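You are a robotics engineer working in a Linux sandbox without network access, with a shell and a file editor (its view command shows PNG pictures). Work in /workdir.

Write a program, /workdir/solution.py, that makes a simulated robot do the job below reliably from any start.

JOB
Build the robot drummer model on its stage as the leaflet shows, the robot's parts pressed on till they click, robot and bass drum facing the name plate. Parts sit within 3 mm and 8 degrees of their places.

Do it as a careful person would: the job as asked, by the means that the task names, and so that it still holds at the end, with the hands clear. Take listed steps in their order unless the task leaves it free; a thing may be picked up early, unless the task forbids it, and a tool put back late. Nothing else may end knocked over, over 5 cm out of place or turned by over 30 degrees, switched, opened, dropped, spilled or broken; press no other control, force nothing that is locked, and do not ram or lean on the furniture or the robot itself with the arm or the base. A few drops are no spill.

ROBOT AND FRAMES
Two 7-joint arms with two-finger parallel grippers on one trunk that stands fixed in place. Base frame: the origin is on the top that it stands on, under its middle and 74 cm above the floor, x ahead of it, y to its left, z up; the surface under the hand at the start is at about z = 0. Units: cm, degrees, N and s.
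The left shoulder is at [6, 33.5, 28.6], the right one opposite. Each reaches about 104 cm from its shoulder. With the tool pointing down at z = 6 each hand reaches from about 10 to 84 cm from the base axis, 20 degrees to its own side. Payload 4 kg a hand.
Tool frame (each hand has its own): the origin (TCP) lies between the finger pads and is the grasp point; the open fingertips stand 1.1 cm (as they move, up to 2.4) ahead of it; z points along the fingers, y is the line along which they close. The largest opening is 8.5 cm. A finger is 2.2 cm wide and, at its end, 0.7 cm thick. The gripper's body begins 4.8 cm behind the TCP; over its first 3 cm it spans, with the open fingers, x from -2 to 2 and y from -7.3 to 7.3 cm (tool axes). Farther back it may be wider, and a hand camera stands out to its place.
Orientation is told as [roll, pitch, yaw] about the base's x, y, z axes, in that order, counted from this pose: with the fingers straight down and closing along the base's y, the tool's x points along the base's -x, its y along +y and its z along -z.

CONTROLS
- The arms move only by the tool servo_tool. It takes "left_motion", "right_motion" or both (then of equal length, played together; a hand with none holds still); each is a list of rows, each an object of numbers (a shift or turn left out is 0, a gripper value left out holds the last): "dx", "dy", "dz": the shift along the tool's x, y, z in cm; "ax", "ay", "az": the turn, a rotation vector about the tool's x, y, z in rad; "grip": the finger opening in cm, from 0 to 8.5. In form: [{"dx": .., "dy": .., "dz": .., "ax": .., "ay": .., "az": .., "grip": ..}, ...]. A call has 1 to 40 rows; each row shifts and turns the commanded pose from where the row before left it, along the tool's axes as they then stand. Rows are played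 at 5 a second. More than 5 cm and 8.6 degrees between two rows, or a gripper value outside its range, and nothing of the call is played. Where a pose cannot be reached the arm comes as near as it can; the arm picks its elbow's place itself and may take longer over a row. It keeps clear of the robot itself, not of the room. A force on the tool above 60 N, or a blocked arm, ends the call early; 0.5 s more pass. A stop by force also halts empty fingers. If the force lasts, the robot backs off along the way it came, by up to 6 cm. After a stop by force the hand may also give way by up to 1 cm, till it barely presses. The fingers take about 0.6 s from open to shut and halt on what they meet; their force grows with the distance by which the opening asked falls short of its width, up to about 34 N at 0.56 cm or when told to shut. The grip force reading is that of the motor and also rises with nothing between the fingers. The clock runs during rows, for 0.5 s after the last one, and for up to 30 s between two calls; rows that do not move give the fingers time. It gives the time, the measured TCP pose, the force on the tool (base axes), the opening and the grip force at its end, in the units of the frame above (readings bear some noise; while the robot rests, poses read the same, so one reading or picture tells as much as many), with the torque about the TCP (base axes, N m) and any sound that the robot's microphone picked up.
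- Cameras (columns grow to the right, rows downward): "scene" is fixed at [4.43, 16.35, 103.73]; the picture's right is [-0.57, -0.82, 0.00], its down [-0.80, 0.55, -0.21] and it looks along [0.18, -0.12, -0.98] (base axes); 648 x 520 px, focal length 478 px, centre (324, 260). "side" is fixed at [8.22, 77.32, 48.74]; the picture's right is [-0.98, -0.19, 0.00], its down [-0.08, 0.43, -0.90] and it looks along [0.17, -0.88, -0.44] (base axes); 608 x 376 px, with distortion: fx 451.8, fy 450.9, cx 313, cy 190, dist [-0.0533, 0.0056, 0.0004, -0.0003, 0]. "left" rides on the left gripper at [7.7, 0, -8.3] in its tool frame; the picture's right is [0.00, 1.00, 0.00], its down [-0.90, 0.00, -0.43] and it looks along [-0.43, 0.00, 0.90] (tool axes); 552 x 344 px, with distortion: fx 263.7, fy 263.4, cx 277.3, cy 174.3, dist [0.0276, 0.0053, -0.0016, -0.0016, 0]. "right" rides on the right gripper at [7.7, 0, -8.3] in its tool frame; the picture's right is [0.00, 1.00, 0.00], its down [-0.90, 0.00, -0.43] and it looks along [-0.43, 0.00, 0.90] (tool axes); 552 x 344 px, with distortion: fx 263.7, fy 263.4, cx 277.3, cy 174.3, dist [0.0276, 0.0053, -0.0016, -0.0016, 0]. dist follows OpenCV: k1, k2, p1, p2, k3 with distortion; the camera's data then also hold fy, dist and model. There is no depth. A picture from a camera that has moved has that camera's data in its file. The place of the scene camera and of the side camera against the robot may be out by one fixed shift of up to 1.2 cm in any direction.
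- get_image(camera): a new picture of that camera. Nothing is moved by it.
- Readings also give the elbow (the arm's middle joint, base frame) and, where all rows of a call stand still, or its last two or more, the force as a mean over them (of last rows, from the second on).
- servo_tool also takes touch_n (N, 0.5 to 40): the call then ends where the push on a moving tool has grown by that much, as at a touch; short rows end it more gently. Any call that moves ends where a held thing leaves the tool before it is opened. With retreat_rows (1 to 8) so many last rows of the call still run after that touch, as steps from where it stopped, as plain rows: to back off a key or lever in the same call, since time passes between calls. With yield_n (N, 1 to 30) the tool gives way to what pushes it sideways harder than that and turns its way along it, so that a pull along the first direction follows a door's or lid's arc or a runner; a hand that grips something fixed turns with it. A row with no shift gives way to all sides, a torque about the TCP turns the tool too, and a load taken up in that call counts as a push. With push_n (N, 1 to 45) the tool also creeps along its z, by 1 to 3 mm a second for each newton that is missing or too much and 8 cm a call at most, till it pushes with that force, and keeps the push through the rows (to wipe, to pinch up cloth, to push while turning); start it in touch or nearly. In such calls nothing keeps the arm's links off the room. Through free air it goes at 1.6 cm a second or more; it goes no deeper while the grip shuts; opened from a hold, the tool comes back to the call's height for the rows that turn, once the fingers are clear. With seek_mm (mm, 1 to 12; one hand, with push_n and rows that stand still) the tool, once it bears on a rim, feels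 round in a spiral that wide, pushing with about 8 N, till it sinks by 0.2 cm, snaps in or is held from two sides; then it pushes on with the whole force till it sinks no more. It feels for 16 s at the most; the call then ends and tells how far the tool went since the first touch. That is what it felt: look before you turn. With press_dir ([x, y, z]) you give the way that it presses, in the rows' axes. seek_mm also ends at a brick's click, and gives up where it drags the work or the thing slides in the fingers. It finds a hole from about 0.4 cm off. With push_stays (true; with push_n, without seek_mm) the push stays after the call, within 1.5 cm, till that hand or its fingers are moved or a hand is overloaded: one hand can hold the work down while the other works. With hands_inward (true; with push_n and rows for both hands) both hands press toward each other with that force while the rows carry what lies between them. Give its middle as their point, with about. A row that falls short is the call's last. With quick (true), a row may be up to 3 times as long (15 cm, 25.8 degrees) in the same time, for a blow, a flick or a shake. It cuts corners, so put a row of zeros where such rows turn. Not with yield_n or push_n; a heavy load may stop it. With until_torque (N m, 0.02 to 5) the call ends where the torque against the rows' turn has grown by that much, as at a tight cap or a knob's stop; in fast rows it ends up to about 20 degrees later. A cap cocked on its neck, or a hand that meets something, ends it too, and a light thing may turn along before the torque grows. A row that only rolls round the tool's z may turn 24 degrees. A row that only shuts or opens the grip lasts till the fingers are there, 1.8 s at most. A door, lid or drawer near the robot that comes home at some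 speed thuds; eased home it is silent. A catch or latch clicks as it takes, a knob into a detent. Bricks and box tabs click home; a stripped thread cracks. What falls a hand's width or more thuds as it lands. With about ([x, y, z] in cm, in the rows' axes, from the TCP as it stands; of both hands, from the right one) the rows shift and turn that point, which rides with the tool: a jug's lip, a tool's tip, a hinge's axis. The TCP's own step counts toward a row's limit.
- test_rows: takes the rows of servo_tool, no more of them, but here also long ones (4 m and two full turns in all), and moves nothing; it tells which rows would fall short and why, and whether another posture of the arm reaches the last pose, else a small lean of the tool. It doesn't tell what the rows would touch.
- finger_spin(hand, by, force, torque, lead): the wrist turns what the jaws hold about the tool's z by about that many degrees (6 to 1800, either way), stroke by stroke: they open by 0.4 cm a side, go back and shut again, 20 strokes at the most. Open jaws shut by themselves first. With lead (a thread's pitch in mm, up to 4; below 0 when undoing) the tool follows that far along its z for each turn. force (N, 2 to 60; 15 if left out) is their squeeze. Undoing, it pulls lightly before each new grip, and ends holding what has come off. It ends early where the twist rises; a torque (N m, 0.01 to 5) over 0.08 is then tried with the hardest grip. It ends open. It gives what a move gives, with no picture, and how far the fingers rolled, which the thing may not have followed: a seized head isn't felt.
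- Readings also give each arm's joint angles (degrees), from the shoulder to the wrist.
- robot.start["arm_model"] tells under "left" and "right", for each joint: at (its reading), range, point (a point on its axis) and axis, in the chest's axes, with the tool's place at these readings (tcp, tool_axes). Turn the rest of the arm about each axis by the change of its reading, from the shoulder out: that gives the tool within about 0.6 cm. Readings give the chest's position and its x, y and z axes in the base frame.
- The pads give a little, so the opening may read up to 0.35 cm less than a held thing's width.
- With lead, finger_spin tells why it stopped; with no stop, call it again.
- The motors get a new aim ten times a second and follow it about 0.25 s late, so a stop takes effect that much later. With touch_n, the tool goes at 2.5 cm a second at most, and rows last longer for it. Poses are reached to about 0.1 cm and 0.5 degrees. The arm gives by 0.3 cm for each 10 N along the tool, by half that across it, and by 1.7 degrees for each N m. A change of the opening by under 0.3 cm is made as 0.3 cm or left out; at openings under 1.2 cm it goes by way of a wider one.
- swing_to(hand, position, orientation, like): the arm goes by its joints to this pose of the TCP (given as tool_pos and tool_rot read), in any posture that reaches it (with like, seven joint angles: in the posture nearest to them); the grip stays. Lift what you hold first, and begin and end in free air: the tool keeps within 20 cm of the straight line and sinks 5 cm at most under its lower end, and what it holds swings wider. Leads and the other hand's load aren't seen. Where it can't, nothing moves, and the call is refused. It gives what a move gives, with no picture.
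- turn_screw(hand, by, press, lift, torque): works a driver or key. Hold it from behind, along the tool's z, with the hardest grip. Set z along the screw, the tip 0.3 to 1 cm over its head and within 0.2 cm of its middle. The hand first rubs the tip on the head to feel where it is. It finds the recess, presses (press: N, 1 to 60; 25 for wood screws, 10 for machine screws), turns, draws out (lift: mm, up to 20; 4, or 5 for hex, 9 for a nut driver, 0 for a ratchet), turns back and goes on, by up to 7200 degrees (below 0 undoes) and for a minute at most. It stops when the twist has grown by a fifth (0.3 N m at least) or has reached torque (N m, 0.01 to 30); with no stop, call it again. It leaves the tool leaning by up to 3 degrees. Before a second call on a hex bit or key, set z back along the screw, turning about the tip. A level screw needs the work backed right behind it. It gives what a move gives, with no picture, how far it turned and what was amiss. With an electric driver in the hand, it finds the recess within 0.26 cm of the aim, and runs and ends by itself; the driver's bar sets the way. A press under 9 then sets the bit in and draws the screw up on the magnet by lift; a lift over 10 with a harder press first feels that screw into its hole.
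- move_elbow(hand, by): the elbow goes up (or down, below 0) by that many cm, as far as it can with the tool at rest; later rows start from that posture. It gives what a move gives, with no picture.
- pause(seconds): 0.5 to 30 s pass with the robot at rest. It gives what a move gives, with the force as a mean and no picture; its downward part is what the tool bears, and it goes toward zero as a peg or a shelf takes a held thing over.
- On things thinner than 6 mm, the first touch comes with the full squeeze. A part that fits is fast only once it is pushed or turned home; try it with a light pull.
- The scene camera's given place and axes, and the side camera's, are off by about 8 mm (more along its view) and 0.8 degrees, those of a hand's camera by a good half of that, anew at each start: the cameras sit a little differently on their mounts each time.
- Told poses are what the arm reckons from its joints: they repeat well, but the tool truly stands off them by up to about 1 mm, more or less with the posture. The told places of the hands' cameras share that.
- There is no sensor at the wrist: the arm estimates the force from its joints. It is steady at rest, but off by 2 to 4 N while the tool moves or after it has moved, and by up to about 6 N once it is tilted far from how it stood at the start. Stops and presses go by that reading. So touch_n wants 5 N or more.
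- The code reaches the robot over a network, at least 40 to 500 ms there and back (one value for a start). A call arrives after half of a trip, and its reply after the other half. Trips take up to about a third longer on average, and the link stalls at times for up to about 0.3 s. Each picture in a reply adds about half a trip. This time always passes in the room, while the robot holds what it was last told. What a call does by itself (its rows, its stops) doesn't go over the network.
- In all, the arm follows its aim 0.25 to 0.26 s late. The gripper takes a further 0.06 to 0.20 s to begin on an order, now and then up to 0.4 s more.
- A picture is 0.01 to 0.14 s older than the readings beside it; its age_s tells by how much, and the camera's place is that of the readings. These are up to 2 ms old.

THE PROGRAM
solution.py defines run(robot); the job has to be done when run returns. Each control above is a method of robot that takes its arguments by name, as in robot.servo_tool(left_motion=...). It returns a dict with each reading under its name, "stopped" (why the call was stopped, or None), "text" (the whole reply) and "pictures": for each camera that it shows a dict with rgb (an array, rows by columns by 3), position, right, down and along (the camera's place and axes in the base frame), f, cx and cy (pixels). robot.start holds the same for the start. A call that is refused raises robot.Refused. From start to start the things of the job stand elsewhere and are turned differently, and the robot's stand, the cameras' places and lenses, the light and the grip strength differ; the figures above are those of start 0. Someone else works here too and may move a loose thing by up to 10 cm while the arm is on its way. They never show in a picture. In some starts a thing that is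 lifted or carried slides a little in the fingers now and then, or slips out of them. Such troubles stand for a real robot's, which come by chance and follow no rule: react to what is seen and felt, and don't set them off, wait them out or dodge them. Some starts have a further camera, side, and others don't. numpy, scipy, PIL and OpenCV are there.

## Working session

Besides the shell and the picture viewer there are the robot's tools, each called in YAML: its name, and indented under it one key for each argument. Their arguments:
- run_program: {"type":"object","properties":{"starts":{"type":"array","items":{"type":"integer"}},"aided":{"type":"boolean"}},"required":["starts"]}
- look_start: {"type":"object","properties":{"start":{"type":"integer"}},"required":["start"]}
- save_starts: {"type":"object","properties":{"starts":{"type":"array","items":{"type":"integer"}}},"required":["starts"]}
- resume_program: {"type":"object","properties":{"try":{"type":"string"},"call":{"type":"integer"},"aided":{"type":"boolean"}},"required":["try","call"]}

Start 0 reads:
clock: 0.0
left_tool_pos: [43.17, 15.97, 28.53]
left_tool_rot: [0.0, 0.0, 0.0]
left_contact_force: [0.0, 0.0, 0.0]
left_torque: [0.0, 0.0, 0.0]
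left_width: 8.53
left_gripper_force: 0.0
left_joint angles: [0.2, 18.1, -32.6, 92.0, 10.1, 72.8, 145.4]
left_elbow: [18.78, 33.59, 68.7]
right_tool_pos: [52.31, -14.85, 22.77]
right_tool_rot: [0.0, 0.0, 0.0]
right_contact_force: [0.0, 0.0, 0.0]
right_torque: [0.0, 0.0, 0.0]
right_width: 8.53
right_gripper_force: 0.0
right_joint angles: [-1.3, 34.5, -38.5, 81.4, 21.8, 71.5, 140.8]
right_elbow: [29.51, -34.2, 63.5]
chest position: [0.0, 0.0, 28.57]
chest axes: [[1.0, -0.0004, 0.0], [0.0004, 1.0, 0.0], [0.0, 0.0, 1.0]]
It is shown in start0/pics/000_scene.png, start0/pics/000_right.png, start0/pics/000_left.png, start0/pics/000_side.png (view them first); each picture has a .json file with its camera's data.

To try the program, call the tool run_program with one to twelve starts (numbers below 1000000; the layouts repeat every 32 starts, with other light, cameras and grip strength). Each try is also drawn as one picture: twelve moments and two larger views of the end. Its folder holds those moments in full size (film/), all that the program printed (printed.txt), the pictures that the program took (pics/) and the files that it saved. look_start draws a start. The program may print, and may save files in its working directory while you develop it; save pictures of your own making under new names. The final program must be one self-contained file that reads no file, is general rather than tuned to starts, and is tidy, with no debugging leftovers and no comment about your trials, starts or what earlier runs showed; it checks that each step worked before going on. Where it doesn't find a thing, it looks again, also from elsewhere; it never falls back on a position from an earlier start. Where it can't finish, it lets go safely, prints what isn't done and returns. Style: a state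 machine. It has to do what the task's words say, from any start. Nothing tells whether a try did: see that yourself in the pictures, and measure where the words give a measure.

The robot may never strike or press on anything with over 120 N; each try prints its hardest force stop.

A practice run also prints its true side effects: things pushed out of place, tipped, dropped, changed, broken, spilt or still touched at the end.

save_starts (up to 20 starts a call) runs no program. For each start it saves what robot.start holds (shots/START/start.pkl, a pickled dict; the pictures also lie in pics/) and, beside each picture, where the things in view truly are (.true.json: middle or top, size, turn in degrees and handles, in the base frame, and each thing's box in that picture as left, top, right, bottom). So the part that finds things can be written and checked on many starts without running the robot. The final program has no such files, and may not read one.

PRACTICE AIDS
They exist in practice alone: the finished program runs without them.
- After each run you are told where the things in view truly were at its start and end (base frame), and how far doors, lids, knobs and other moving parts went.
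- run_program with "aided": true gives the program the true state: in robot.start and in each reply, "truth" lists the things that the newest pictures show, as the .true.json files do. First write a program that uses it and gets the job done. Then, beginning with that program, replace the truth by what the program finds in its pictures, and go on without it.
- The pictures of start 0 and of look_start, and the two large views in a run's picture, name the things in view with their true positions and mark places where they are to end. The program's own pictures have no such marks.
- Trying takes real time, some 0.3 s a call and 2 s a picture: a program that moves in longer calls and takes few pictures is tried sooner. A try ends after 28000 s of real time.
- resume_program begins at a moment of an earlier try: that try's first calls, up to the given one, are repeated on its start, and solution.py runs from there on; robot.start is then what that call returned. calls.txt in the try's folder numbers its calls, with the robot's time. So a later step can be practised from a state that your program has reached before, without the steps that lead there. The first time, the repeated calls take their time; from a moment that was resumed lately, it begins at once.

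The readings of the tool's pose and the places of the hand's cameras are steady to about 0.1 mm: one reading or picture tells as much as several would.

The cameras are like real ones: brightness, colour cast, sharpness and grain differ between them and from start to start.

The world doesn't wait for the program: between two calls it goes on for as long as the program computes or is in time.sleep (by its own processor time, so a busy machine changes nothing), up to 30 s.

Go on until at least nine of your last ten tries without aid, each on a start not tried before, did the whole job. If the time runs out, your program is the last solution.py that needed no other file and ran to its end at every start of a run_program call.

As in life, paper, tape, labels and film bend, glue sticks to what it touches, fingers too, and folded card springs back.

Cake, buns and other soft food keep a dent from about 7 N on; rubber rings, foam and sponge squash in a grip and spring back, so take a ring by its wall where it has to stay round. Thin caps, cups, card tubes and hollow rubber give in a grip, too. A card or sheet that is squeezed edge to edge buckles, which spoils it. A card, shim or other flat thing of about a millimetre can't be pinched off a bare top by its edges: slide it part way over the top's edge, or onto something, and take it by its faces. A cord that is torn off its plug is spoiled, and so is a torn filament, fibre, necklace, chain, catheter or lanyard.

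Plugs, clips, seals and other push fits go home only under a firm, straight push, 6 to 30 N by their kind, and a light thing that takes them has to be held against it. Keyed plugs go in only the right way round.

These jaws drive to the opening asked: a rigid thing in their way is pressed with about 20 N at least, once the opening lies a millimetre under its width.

```bash
cd /workdir; ls -laR . | head -50; cat start0/pics/*.json; nproc; free -g; python3 -c "import numpy, scipy, cv2, PIL; print(numpy.__version__, scipy.__version__, cv2.__version__, PIL.__version__)"; python3 --version; pip list 2>/dev/null
```

```text
.:
total 16
drwxr-xr-x  4 agent agent 4096 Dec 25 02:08 .
drwxr-xr-x 22 root  root  4096 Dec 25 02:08 ..
drwxr-xr-x  2 agent agent 4096 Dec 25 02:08 pics
drwxr-xr-x  3 agent agent 4096 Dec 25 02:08 start0

./pics:
total 8
drwxr-xr-x 2 agent agent 4096 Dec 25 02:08 .
drwxr-xr-x 4 agent agent 4096 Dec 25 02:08 ..

./start0:
total 12
drwxr-xr-x 3 agent agent 4096 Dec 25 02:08 .
drwxr-xr-x 4 agent agent 4096 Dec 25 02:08 ..
drwxr-xr-x 2 agent agent 4096 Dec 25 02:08 pics

./start0/pics:
total 1372
drwxr-xr-x 2 agent agent   4096 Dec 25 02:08 .
drwxr-xr-x 3 agent agent   4096 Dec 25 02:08 ..
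-rw-r--r-- 1 agent agent    272 Jan  1  1970 000_left.json
-rw-r--r-- 1 agent agent 269873 Jan  1  1970 000_left.png
-rw-r--r-- 1 agent agent    274 Jan  1  1970 000_right.json
-rw-r--r-- 1 agent agent 245683 Jan  1  1970 000_right.png
-rw-r--r-- 1 agent agent    195 Jan  1  1970 000_scene.json
-rw-r--r-- 1 agent agent 500113 Jan  1  1970 000_scene.png
-rw-r--r-- 1 agent agent    274 Jan  1  1970 000_side.json
-rw-r--r-- 1 agent agent 356353 Jan  1  1970 000_side.png
{"position": [35.48, 16.06, 36.88], "right": [-0.0004, 1.0, -0.0004], "down": [0.9026, 0.0005, 0.4304], "along": [0.4304, -0.0002, -0.9026], "f": 263.7, "cx": 277.3, "cy": 174.3, "fy": 263.4, "dist": [0.0276, 0.0053, -0.0016, -0.0016, 0], "model": "radial", "age_s": 0.03}{"position": [44.66, -14.92, 31.09], "right": [0.0008, 1.0, -0.0002], "down": [0.9025, -0.0007, 0.4306], "along": [0.4306, -0.0005, -0.9025], "f": 263.7, "cx": 277.3, "cy": 174.3, "fy": 263.4, "dist": [0.0276, 0.0053, -0.0016, -0.0016, 0], "model": "radial", "age_s": 0.015}{"position": [4.43, 16.35, 103.73], "right": [-0.5667, -0.8239, 0.0], "down": [-0.8047, 0.5534, -0.2149], "along": [0.1771, -0.1218, -0.9766], "f": 478.4, "cx": 324.0, "cy": 260.0, "age_s": 0.09}{"position": [8.22, 77.32, 48.74], "right": [-0.9815, -0.1914, 0.0], "down": [-0.0844, 0.4331, -0.8974], "along": [0.1717, -0.8808, -0.4412], "f": 451.8, "cx": 313.0, "cy": 190.0, "fy": 450.9, "dist": [-0.0533, 0.0056, 0.0004, -0.0003, 0], "model": "radial", "age_s": 0.059}2
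               total        used        free      shared  buff/cache   available
Mem:               3           0           3           0           0           3
Swap:              0           0           0
2.3.5 1.16.1 4.12.0 12.3.0
Python 3.13.15
```

View /workdir/start0/pics/000_scene.png

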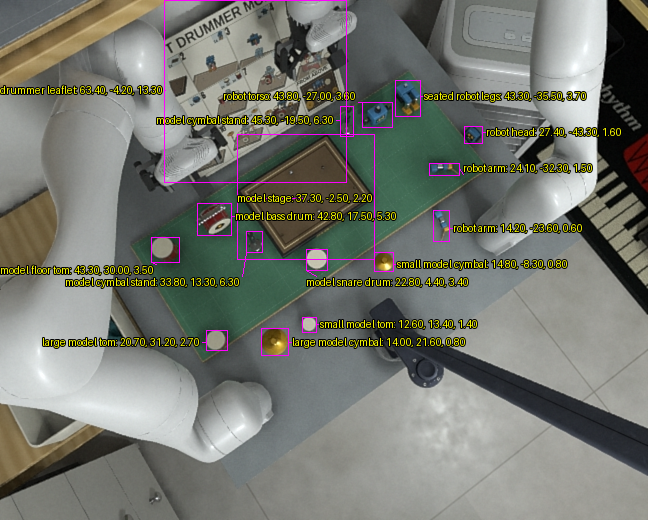

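View /workdir/start0/pics/000_right.png

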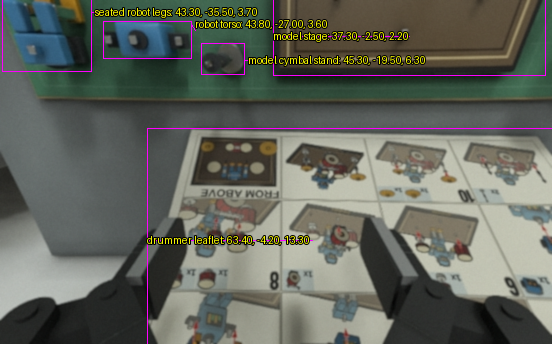

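View /workdir/start0/pics/000_left.png

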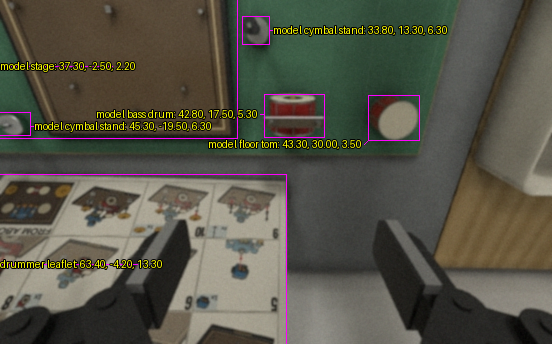

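View /workdir/start0/pics/000_side.png

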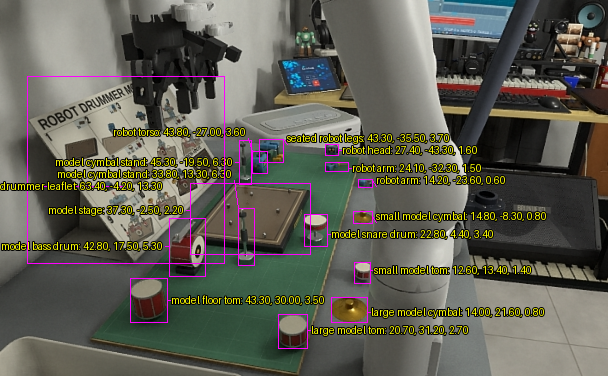

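save_starts:
  starts: [0,1,2,3,4,5,6,7,8,9,10,11,12,13,14,15]

```text
shots/0: start.pkl, pics/000_scene.true.json, pics/000_right.true.json, pics/000_left.true.json, pics/000_side.true.json
shots/1: start.pkl, pics/000_scene.true.json, pics/000_right.true.json, pics/000_left.true.json, pics/000_side.true.json
shots/2: start.pkl, pics/000_scene.true.json, pics/000_right.true.json, pics/000_left.true.json, pics/000_side.true.json
shots/3: start.pkl, pics/000_scene.true.json, pics/000_right.true.json, pics/000_left.true.json, pics/000_side.true.json
shots/4: start.pkl, pics/000_scene.true.json, pics/000_right.true.json, pics/000_left.true.json, pics/000_side.true.json
shots/5: start.pkl, pics/000_scene.true.json, pics/000_right.true.json, pics/000_left.true.json, pics/000_side.true.json
shots/6: start.pkl, pics/000_scene.true.json, pics/000_right.true.json, pics/000_left.true.json, pics/000_side.true.json
shots/7: start.pkl, pics/000_scene.true.json, pics/000_right.true.json, pics/000_left.true.json, pics/000_side.true.json
shots/8: start.pkl, pics/000_scene.true.json, pics/000_right.true.json, pics/000_left.true.json, pics/000_side.true.json
shots/9: start.pkl, pics/000_scene.true.json, pics/000_right.true.json, pics/000_left.true.json, pics/000_side.true.json
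shots/10: start.pkl, pics/000_scene.true.json, pics/000_right.true.json, pics/000_left.true.json, pics/000_side.true.json
shots/11: start.pkl, pics/000_scene.true.json, pics/000_right.true.json, pics/000_left.true.json, pics/000_side.true.json
shots/12: start.pkl, pics/000_scene.true.json, pics/000_right.true.json, pics/000_left.true.json, pics/000_side.true.json
shots/13: start.pkl, pics/000_scene.true.json, pics/000_right.true.json, pics/000_left.true.json, pics/000_side.true.json
shots/14: start.pkl, pics/000_scene.true.json, pics/000_right.true.json, pics/000_left.true.json, pics/000_side.true.json
shots/15: start.pkl, pics/000_scene.true.json, pics/000_right.true.json, pics/000_left.true.json, pics/000_side.true.json
```

```bash
cd /workdir; ls shots/0 shots/0/pics; cat shots/0/pics/000_scene.true.json; python3 -c "
import pickle
d=pickle.load(open('shots/0/start.pkl','rb'))
for k,v in d.items():
    if k=='pictures':
        for c,p in v.items(): print(c,{a:(b if a!='rgb' else b.shape) for a,b in p.items()})
    else: print(k,v)
"
```

```text
shots/0:
pics
start.pkl

shots/0/pics:
000_left.json
000_left.png
000_left.true.json
000_right.json
000_right.png
000_right.true.json
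000_scene.json
000_scene.png
000_scene.true.json
000_side.json
000_side.png
000_side.true.json
{"time_s": 0.0, "things": [{"name": "model stage", "centre": [37.3, -2.5, 2.2], "size": [25.0, 19.0, 2.5], "yaw": -90.0, "tilt": 0, "foot_top_z": [0.9, 3.4], "box": [237, 134, 374, 259]}, {"name": "model bass drum", "centre": [42.8, 17.5, 5.3], "size": [6.6, 4.0, 8.7], "yaw": -90.0, "tilt": 0, "foot_top_z": [0.9, 9.6], "box": [197, 203, 231, 235]}, {"name": "small model tom", "centre": [12.6, 13.4, 1.4], "size": [3.0, 3.0, 2.7], "yaw": -132.0, "tilt": 0, "foot_top_z": [0.0, 2.7], "box": [302, 317, 316, 332]}, {"name": "large model tom", "centre": [20.7, 31.2, 2.7], "size": [4.0, 4.0, 3.5], "yaw": 92.0, "tilt": 0, "foot_top_z": [0.9, 4.4], "box": [206, 330, 227, 350]}, {"name": "model floor tom", "centre": [43.3, 30.0, 3.5], "size": [4.6, 4.6, 5.2], "yaw": -90.0, "tilt": 0, "foot_top_z": [0.9, 6.1], "box": [151, 237, 179, 262]}, {"name": "model snare drum", "centre": [22.8, 4.4, 3.4], "size": [4.4, 4.4, 4.9], "yaw": 53.0, "tilt": 0, "foot_top_z": [0.9, 5.8], "box": [306, 249, 327, 270]}, {"name": "model cymbal stand", "centre": [33.8, 13.3, 6.3], "size": [2.8, 2.8, 10.8], "yaw": -145.0, "tilt": 0, "foot_top_z": [0.9, 11.7], "box": [246, 231, 262, 252]}, {"name": "large model cymbal", "centre": [14.0, 21.6, 0.8], "size": [5.8, 5.5, 1.6], "yaw": -173.0, "tilt": 0, "foot_top_z": [0.0, 1.6], "box": [261, 328, 288, 355]}, {"name": "model cymbal stand", "centre": [45.3, -19.5, 6.3], "size": [2.8, 2.8, 10.8], "yaw": -90.0, "tilt": 0, "foot_top_z": [0.9, 11.7], "box": [340, 106, 353, 136]}, {"name": "small model cymbal", "centre": [14.8, -8.3, 0.8], "size": [4.2, 4.0, 1.6], "yaw": -178.0, "tilt": 0, "foot_top_z": [0.0, 1.6], "box": [374, 252, 393, 271]}, {"name": "seated robot legs", "centre":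 [43.3, -35.5, 3.7], "size": [3.7, 6.3, 5.5], "yaw": -90.0, "tilt": 0, "foot_top_z": [0.9, 6.4], "box": [395, 80, 420, 116]}, {"name": "robot torso", "centre": [43.8, -27.0, 3.6], "size": [7.8, 2.8, 5.3], "yaw": -90.0, "tilt": 0, "foot_top_z": [0.9, 6.2], "box": [362, 102, 392, 127]}, {"name": "robot arm", "centre": [14.2, -23.6, 0.6], "size": [1.5, 6.7, 2.9], "yaw": 169.0, "tilt": 90, "foot_top_z": [-0.3, 1.6], "box": [433, 210, 449, 241]}, {"name": "robot arm", "centre": [24.1, -32.3, 1.5], "size": [1.5, 6.7, 2.9], "yaw": -119.0, "tilt": 90, "foot_top_z": [0.6, 2.5], "box": [429, 163, 459, 175]}, {"name": "robot head", "centre": [27.4, -43.3, 1.6], "size": [3.8, 2.6, 2.5], "yaw": -170.0, "tilt": 21, "foot_top_z": [0.0, 3.3], "box": [464, 126, 482, 143]}, {"name": "drummer leaflet", "centre": [63.4, -4.2, 13.3], "size": [42.0, 19.3, 26.5], "yaw": -91.0, "tilt": 0, "foot_top_z": [0.0, 26.5], "box": [164, 0, 346, 182]}]}stopped None
text clock: 0.0
left_tool_pos: [43.17, 15.97, 28.53]
left_tool_rot: [0.0, 0.0, 0.0]
left_contact_force: [0.0, 0.0, 0.0]
left_torque: [0.0, 0.0, 0.0]
left_width: 8.53
left_gripper_force: 0.0
left_joint angles: [0.2, 18.1, -32.6, 92.0, 10.1, 72.8, 145.4]
left_elbow: [18.78, 33.59, 68.7]
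right_tool_pos: [52.31, -14.85, 22.77]
right_tool_rot: [0.0, 0.0, 0.0]
right_contact_force: [0.0, 0.0, 0.0]
right_torque: [0.0, 0.0, 0.0]
right_width: 8.53
right_gripper_force: 0.0
right_joint angles: [-1.3, 34.5, -38.5, 81.4, 21.8, 71.5, 140.8]
right_elbow: [29.51, -34.2, 63.5]
chest position: [0.0, 0.0, 28.57]
chest axes: [[1.0, -0.0004, 0.0], [0.0004, 1.0, 0.0], [0.0, 0.0, 1.0]]
clock 0.0
left_tool_pos [43.17, 15.97, 28.53]
left_tool_rot [0.0, 0.0, 0.0]
left_contact_force [0.0, 0.0, 0.0]
left_torque [0.0, 0.0, 0.0]
left_width 8.53
left_gripper_force 0.0
left_joint angles [0.2, 18.1, -32.6, 92.0, 10.1, 72.8, 145.4]
left_elbow [18.78, 33.59, 68.7]
right_tool_pos [52.31, -14.85, 22.77]
right_tool_rot [0.0, 0.0, 0.0]
right_contact_force [0.0, 0.0, 0.0]
right_torque [0.0, 0.0, 0.0]
right_width 8.53
right_gripper_force 0.0
right_joint angles [-1.3, 34.5, -38.5, 81.4, 21.8, 71.5, 140.8]
right_elbow [29.51, -34.2, 63.5]
chest position [0.0, 0.0, 28.57]
chest axes [[1.0, -0.0004, 0.0], [0.0004, 1.0, 0.0], [0.0, 0.0, 1.0]]
scene {'position': array([  4.43,  16.35, 103.73]), 'right': array([-0.5667, -0.8239,  0.    ]), 'down': array([-0.8047,  0.5534, -0.2149]), 'along': array([ 0.1771, -0.1218, -0.9766]), 'f': 478.4, 'cx': 324.0, 'cy': 260.0, 'age_s': 0.09, 'rgb': (520, 648, 3)}
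right {'position': array([ 44.66, -14.92,  31.09]), 'right': array([ 8.e-04,  1.e+00, -2.e-04]), 'down': array([ 9.025e-01, -7.000e-04,  4.306e-01]), 'along': array([ 4.306e-01, -5.000e-04, -9.025e-01]), 'f': 263.7, 'cx': 277.3, 'cy': 174.3, 'fy': 263.4, 'dist': array([ 0.0276,  0.0053, -0.0016, -0.0016,  0.    ]), 'model': 'radial', 'age_s': 0.015, 'rgb': (344, 552, 3)}
left {'position': array([35.48, 16.06, 36.88]), 'right': array([-4.e-04,  1.e+00, -4.e-04]), 'down': array([9.026e-01, 5.000e-04, 4.304e-01]), 'along': array([ 4.304e-01, -2.000e-04, -9.026e-01]), 'f': 263.7, 'cx': 277.3, 'cy': 174.3, 'fy': 263.4, 'dist': array([ 0.0276,  0.0053, -0.0016, -0.0016,  0.    ]), 'model': 'radial', 'age_s': 0.03, 'rgb': (344, 552, 3)}
side {'position': array([ 8.22, 77.32, 48.74]), 'right': array([-0.9815, -0.1914,  0.    ]), 'down': array([-0.0844,  0.4331, -0.8974]), 'along': array([ 0.1717, -0.8808, -0.4412]), 'f': 451.8, 'cx': 313.0, 'cy': 190.0, 'fy': 450.9, 'dist': array([-0.0533,  0.0056,  0.0004, -0.0003,  0.    ]), 'model': 'radial', 'age_s': 0.059, 'rgb': (376, 608, 3)}
arm_model {'left': {'at': [0.2, 18.14, -32.64, 92.04, 10.14, 72.79, 145.39], 'range': [[-175.0, 175.0], [-126.0, 126.0], [-175.0, 175.0], [2.0, 145.0], [-175.0, 175.0], [-117.0, 117.0], [-175.0, 175.0]], 'point': [[6.0, 33.0, -12.83], [6.0, 33.54, 0.0], [12.55, 34.15, 20.0], [18.77, 33.59, 40.1], [34.84, 21.77, 34.04], [43.17, 16.01, 30.9], [43.16, 16.0, 14.16]], 'axis': [[0.0, 0.0, -1.0], [0.0035, 1.0, 0.0], [0.3113, -0.0011, 0.9503], [0.5155, 0.8403, -0.1679], [0.7868, -0.5417, -0.2958], [0.5672, 0.8236, 0.0003], [0.0002, 0.0002, -1.0]], 'slides': [False, False, False, False, False, False, False], 'tcp': [43.17, 16.01, -0.05], 'tool_axes': [[-1.0, -0.0009, -0.0002], [-0.0009, 1.0, 0.0002], [0.0002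, 0.0002, -1.0]]}, 'right': {'at': [-1.29, 34.54, -38.47, 81.45, 21.82, 71.51, 140.85], 'range': [[-175.0, 175.0], [-126.0, 126.0], [-175.0, 175.0], [2.0, 145.0], [-175.0, 175.0], [-117.0, 117.0], [-175.0, 175.0]], 'point': [[6.0, -33.0, -12.83], [5.99, -33.54, 0.0], [17.9, -34.44, 17.33], [29.51, -34.2, 34.89], [44.53, -21.22, 28.52], [52.31, -14.86, 25.16], [52.31, -14.84, 8.42]], 'axis': [[0.0, 0.0, 1.0], [0.0225, 0.9997, 0.0], [-0.5669, 0.0127, -0.8237], [-0.4947, 0.7943, 0.3527], [-0.7357, -0.5988, 0.3165], [-0.6312, 0.7756, 0.0002], [-0.0004, -0.0006, 1.0]], 'slides': [False, False, False, False, False, False, False], 'tcp': [52.31, -14.83, -5.79], 'tool_axes': [[-1.0, 0.0003, -0.0003], [0.0003, 1.0, 0.0006], [0.0004, 0.0006, -1.0]]}}
```

save_starts:
  starts: [16,17,18,19,20,21,22,23,24,25,26,27,28,29,30,31]

```text
shots/16: start.pkl, pics/000_scene.true.json, pics/000_right.true.json, pics/000_left.true.json, pics/000_side.true.json
shots/17: start.pkl, pics/000_scene.true.json, pics/000_right.true.json, pics/000_left.true.json, pics/000_side.true.json
shots/18: start.pkl, pics/000_scene.true.json, pics/000_right.true.json, pics/000_left.true.json, pics/000_side.true.json
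shots/19: start.pkl, pics/000_scene.true.json, pics/000_right.true.json, pics/000_left.true.json, pics/000_side.true.json
shots/20: start.pkl, pics/000_scene.true.json, pics/000_right.true.json, pics/000_left.true.json, pics/000_side.true.json
shots/21: start.pkl, pics/000_scene.true.json, pics/000_right.true.json, pics/000_left.true.json, pics/000_side.true.json
shots/22: start.pkl, pics/000_scene.true.json, pics/000_right.true.json, pics/000_left.true.json, pics/000_side.true.json
shots/23: start.pkl, pics/000_scene.true.json, pics/000_right.true.json, pics/000_left.true.json, pics/000_side.true.json
shots/24: start.pkl, pics/000_scene.true.json, pics/000_right.true.json, pics/000_left.true.json, pics/000_side.true.json
shots/25: start.pkl, pics/000_scene.true.json, pics/000_right.true.json, pics/000_left.true.json, pics/000_side.true.json
shots/26: start.pkl, pics/000_scene.true.json, pics/000_right.true.json, pics/000_left.true.json, pics/000_side.true.json
shots/27: start.pkl, pics/000_scene.true.json, pics/000_right.true.json, pics/000_left.true.json, pics/000_side.true.json
shots/28: start.pkl, pics/000_scene.true.json, pics/000_right.true.json, pics/000_left.true.json, pics/000_side.true.json
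shots/29: start.pkl, pics/000_scene.true.json, pics/000_right.true.json, pics/000_left.true.json, pics/000_side.true.json
shots/30: start.pkl, pics/000_scene.true.json, pics/000_right.true.json, pics/000_left.true.json, pics/000_side.true.json
shots/31: start.pkl, pics/000_scene.true.json, pics/000_right.true.json, pics/000_left.true.json, pics/000_side.true.json
```

```bash
cd /workdir; mkdir -p tmp dev; cat > dev/mont.py <<'E'
import cv2,sys,numpy as np
def mont(files,out,cols,scale=1.0,labels=None):
    ims=[cv2.imread(f) if isinstance(f,str) else f for f in files]
    h=max(i.shape[0] for i in ims);w=max(i.shape[1] for i in ims)
    rows=(len(ims)+cols-1)//cols
    M=np.zeros((rows*h,cols*w,3),np.uint8)
    for k,i in enumerate(ims):
        i=i.copy()
        if labels: cv2.putText(i,str(labels[k]),(3,14),0,0.5,(0,255,255),1)
        M[k//cols*h:k//cols*h+i.shape[0],k%cols*w:k%cols*w+i.shape[1]]=i
    if scale!=1: M=cv2.resize(M,None,fx=scale,fy=scale,interpolation=cv2.INTER_CUBIC if scale>1 else cv2.INTER_AREA)
    cv2.imwrite(out,M)
if __name__=='__main__':
    mont(sys.argv[4:],sys.argv[1],int(sys.argv[2]),float(sys.argv[3]),[f[-22:] for f in sys.argv[4:]])
E
python3 - <<'E'
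import sys; sys.path.insert(0,'dev')
from mont import mont
mont([f'shots/{i}/pics/000_scene.png' for i in range(6)],'tmp/a.png',3,1,list(range(6)))
import json,pickle,os
for s in range(32):
    d=pickle.load(open(f'shots/{s}/start.pkl','rb'))
    T={}
    print(s,list(d['pictures']),d['left_tool_pos'],d['right_tool_pos'],d['pictures']['scene']['position'],d['pictures']['scene']['rgb'].shape,d['pictures']['left']['rgb'].shape,d['pictures']['left']['f'], d['chest position'])
E
```

```text
0 ['scene', 'right', 'left', 'side'] [43.17, 15.97, 28.53] [52.31, -14.85, 22.77] [  4.43  16.35 103.73] (520, 648, 3) (344, 552, 3) 263.7 [0.0, 0.0, 28.57]
1 ['scene', 'right', 'left', 'side'] [40.23, 22.35, 30.3] [42.96, -16.25, 29.27] [  5.94 -12.13 106.74] (520, 648, 3) (344, 552, 3) 263.7 [-0.0, -0.0, 28.57]
2 ['scene', 'right', 'left', 'side'] [48.76, 23.97, 22.81] [43.04, -16.18, 29.69] [  0.46  -6.67 108.31] (520, 648, 3) (344, 552, 3) 263.7 [-0.02, -0.01, 28.58]
3 ['scene', 'right', 'left', 'side'] [54.89, 28.83, 26.81] [45.01, -9.44, 26.11] [  8.84  -3.3  107.62] (520, 648, 3) (344, 552, 3) 263.7 [0.0, -0.01, 28.57]
4 ['scene', 'right', 'left', 'side'] [49.97, 35.63, 27.28] [45.72, -5.09, 22.85] [-11.77  -3.34 103.63] (520, 648, 3) (344, 552, 3) 263.7 [-0.0, -0.02, 28.56]
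5 ['scene', 'right', 'left', 'side'] [42.62, 17.31, 27.36] [48.05, -25.5, 27.53] [  2.84  -5.49 107.38] (520, 648, 3) (344, 552, 3) 263.7 [-0.0, 0.01, 28.57]
6 ['scene', 'right', 'left', 'side'] [42.42, 17.72, 28.49] [50.32, -20.59, 26.63] [ -7.01   5.62 104.43] (520, 648, 3) (344, 552, 3) 263.7 [0.01, 0.0, 28.57]
7 ['scene', 'right', 'left', 'side'] [48.66, 24.21, 22.85] [34.8, -14.23, 31.76] [  7.21   2.3  105.97] (520, 648, 3) (344, 552, 3) 263.7 [0.01, -0.0, 28.59]
8 ['scene', 'right', 'left', 'side'] [51.17, 18.32, 22.81] [33.67, -16.73, 31.33] [ -1.39  10.01 104.46] (520, 648, 3) (344, 552, 3) 263.7 [0.01, -0.02, 28.58]
9 ['scene', 'right', 'left', 'side'] [51.38, 17.8, 22.79] [42.3, -18.02, 26.61] [ -8.7    5.94 104.61] (520, 648, 3) (344, 552, 3) 263.7 [0.0, -0.01, 28.6]
10 ['scene', 'right', 'left', 'side'] [49.34, 22.8, 22.82] [49.38, -22.8, 25.03] [  3.62   7.69 104.52] (520, 648, 3) (344, 552, 3) 263.7 [-0.01, 0.01, 28.56]
11 ['scene', 'right', 'left', 'side'] [42.46, 17.44, 29.03] [42.87, -16.77, 27.41] [ -6.53 -24.54 103.15] (520, 648, 3) (344, 552, 3) 263.7 [-0.0, -0.01, 28.57]
12 ['scene', 'right', 'left', 'side'] [47.84, 25.79, 25.04] [49.25, -23.1, 26.27] [ -9.88   1.96 100.52] (520, 648, 3) (344, 552, 3) 263.7 [-0.01, -0.0, 28.58]
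13 ['scene', 'right', 'left', 'side'] [47.3, 26.71, 22.78] [34.86, -14.14, 31.49] [  2.08  14.83 105.41] (520, 648, 3) (344, 552, 3) 263.7 [-0.0, 0.01, 28.58]
14 ['scene', 'right', 'left', 'side'] [48.53, 24.44, 22.78] [51.47, -17.3, 22.8] [ -5.98   2.49 103.49] (520, 648, 3) (344, 552, 3) 263.7 [0.01, 0.0, 28.59]
15 ['scene', 'right', 'left', 'side'] [45.75, 29.34, 28.07] [44.89, -9.97, 27.06] [ -9.51  28.73 136.  ] (520, 648, 3) (344, 552, 3) 263.7 [-0.0, 0.01, 28.58]
16 ['scene', 'right', 'left', 'side'] [49.04, 23.51, 26.13] [42.77, -16.95, 27.07] [ 11.16  14.31 106.78] (520, 648, 3) (344, 552, 3) 263.7 [0.0, -0.0, 28.6]
17 ['scene', 'right', 'left', 'side'] [53.92, 23.77, 24.98] [43.23, -15.73, 26.5] [-21.62  11.98 133.88] (520, 648, 3) (344, 552, 3) 263.7 [-0.0, 0.0, 28.58]
18 ['scene', 'right', 'left', 'side'] [42.64, 17.24, 26.67] [42.28, -18.02, 27.96] [ -7.23  -1.19 105.12] (520, 648, 3) (344, 552, 3) 263.7 [-0.0, 0.01, 28.56]
19 ['scene', 'right', 'left', 'side'] [48.99, 23.45, 25.55] [49.84, -21.75, 24.91] [  9.     6.58 104.63] (520, 648, 3) (344, 552, 3) 263.7 [-0.01, 0.01, 28.58]
20 ['scene', 'right', 'left', 'side'] [44.02, 13.26, 25.87] [40.21, -22.43, 28.4] [-10.43   8.66  99.62] (520, 648, 3) (344, 552, 3) 263.7 [-0.01, 0.03, 28.59]
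21 ['scene', 'right', 'left', 'side'] [45.11, 9.12, 26.44] [32.07, -19.8, 35.12] [ -1.7   13.11 100.4 ] (520, 648, 3) (344, 552, 3) 263.7 [0.0, 0.02, 28.57]
22 ['scene', 'right', 'left', 'side'] [53.65, 29.13, 25.3] [50.77, -19.32, 25.0] [ -8.92 -16.09 101.16] (520, 648, 3) (344, 552, 3) 263.7 [-0.02, 0.02, 28.57]
23 ['scene', 'right', 'left', 'side'] [42.69, 16.94, 29.69] [51.04, -18.61, 22.8] [ -3.59  -2.21 105.19] (520, 648, 3) (344, 552, 3) 263.7 [0.0, -0.02, 28.57]
24 ['scene', 'right', 'left', 'side'] [52.67, 41.66, 22.87] [45.78, -3.82, 25.31] [  1.21  -5.79 106.73] (520, 648, 3) (344, 552, 3) 263.7 [0.0, -0.01, 28.58]
25 ['scene', 'right', 'left', 'side'] [48.26, 24.94, 22.8] [45.16, -8.65, 22.8] [  7.11  21.84 100.33] (520, 648, 3) (344, 552, 3) 263.7 [0.01, 0.0, 28.57]
26 ['scene', 'right', 'left', 'side'] [46.13, 28.89, 28.32] [36.6, -8.99, 30.8] [  0.62  28.46 101.54] (520, 648, 3) (344, 552, 3) 263.7 [0.01, -0.0, 28.58]
27 ['scene', 'right', 'left', 'side'] [46.67, 27.87, 22.82] [35.68, -12.01, 31.63] [-10.11  -8.03 108.51] (520, 648, 3) (344, 552, 3) 263.7 [0.01, -0.0, 28.58]
28 ['scene', 'right', 'left', 'side'] [47.61, 26.18, 22.8] [44.16, -12.72, 26.1] [  0.9   -1.68 104.5 ] (520, 648, 3) (344, 552, 3) 263.7 [0.01, -0.01, 28.57]
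29 ['scene', 'right', 'left', 'side'] [50.41, 20.21, 22.74] [44.28, -12.51, 27.55] [  4.96   6.83 107.25] (520, 648, 3) (344, 552, 3) 263.7 [0.01, -0.0, 28.59]
30 ['scene', 'right', 'left', 'side'] [41.55, 19.69, 27.8] [44.69, -10.65, 25.25] [ -6.68   6.83 101.49] (520, 648, 3) (344, 552, 3) 263.7 [-0.03, 0.01, 28.58]
31 ['scene', 'right', 'left', 'side'] [41.86, 19.02, 29.24] [33.27, -17.49, 33.85] [  2.18  19.   102.72] (520, 648, 3) (344, 552, 3) 263.7 [0.01, 0.01, 28.59]
```

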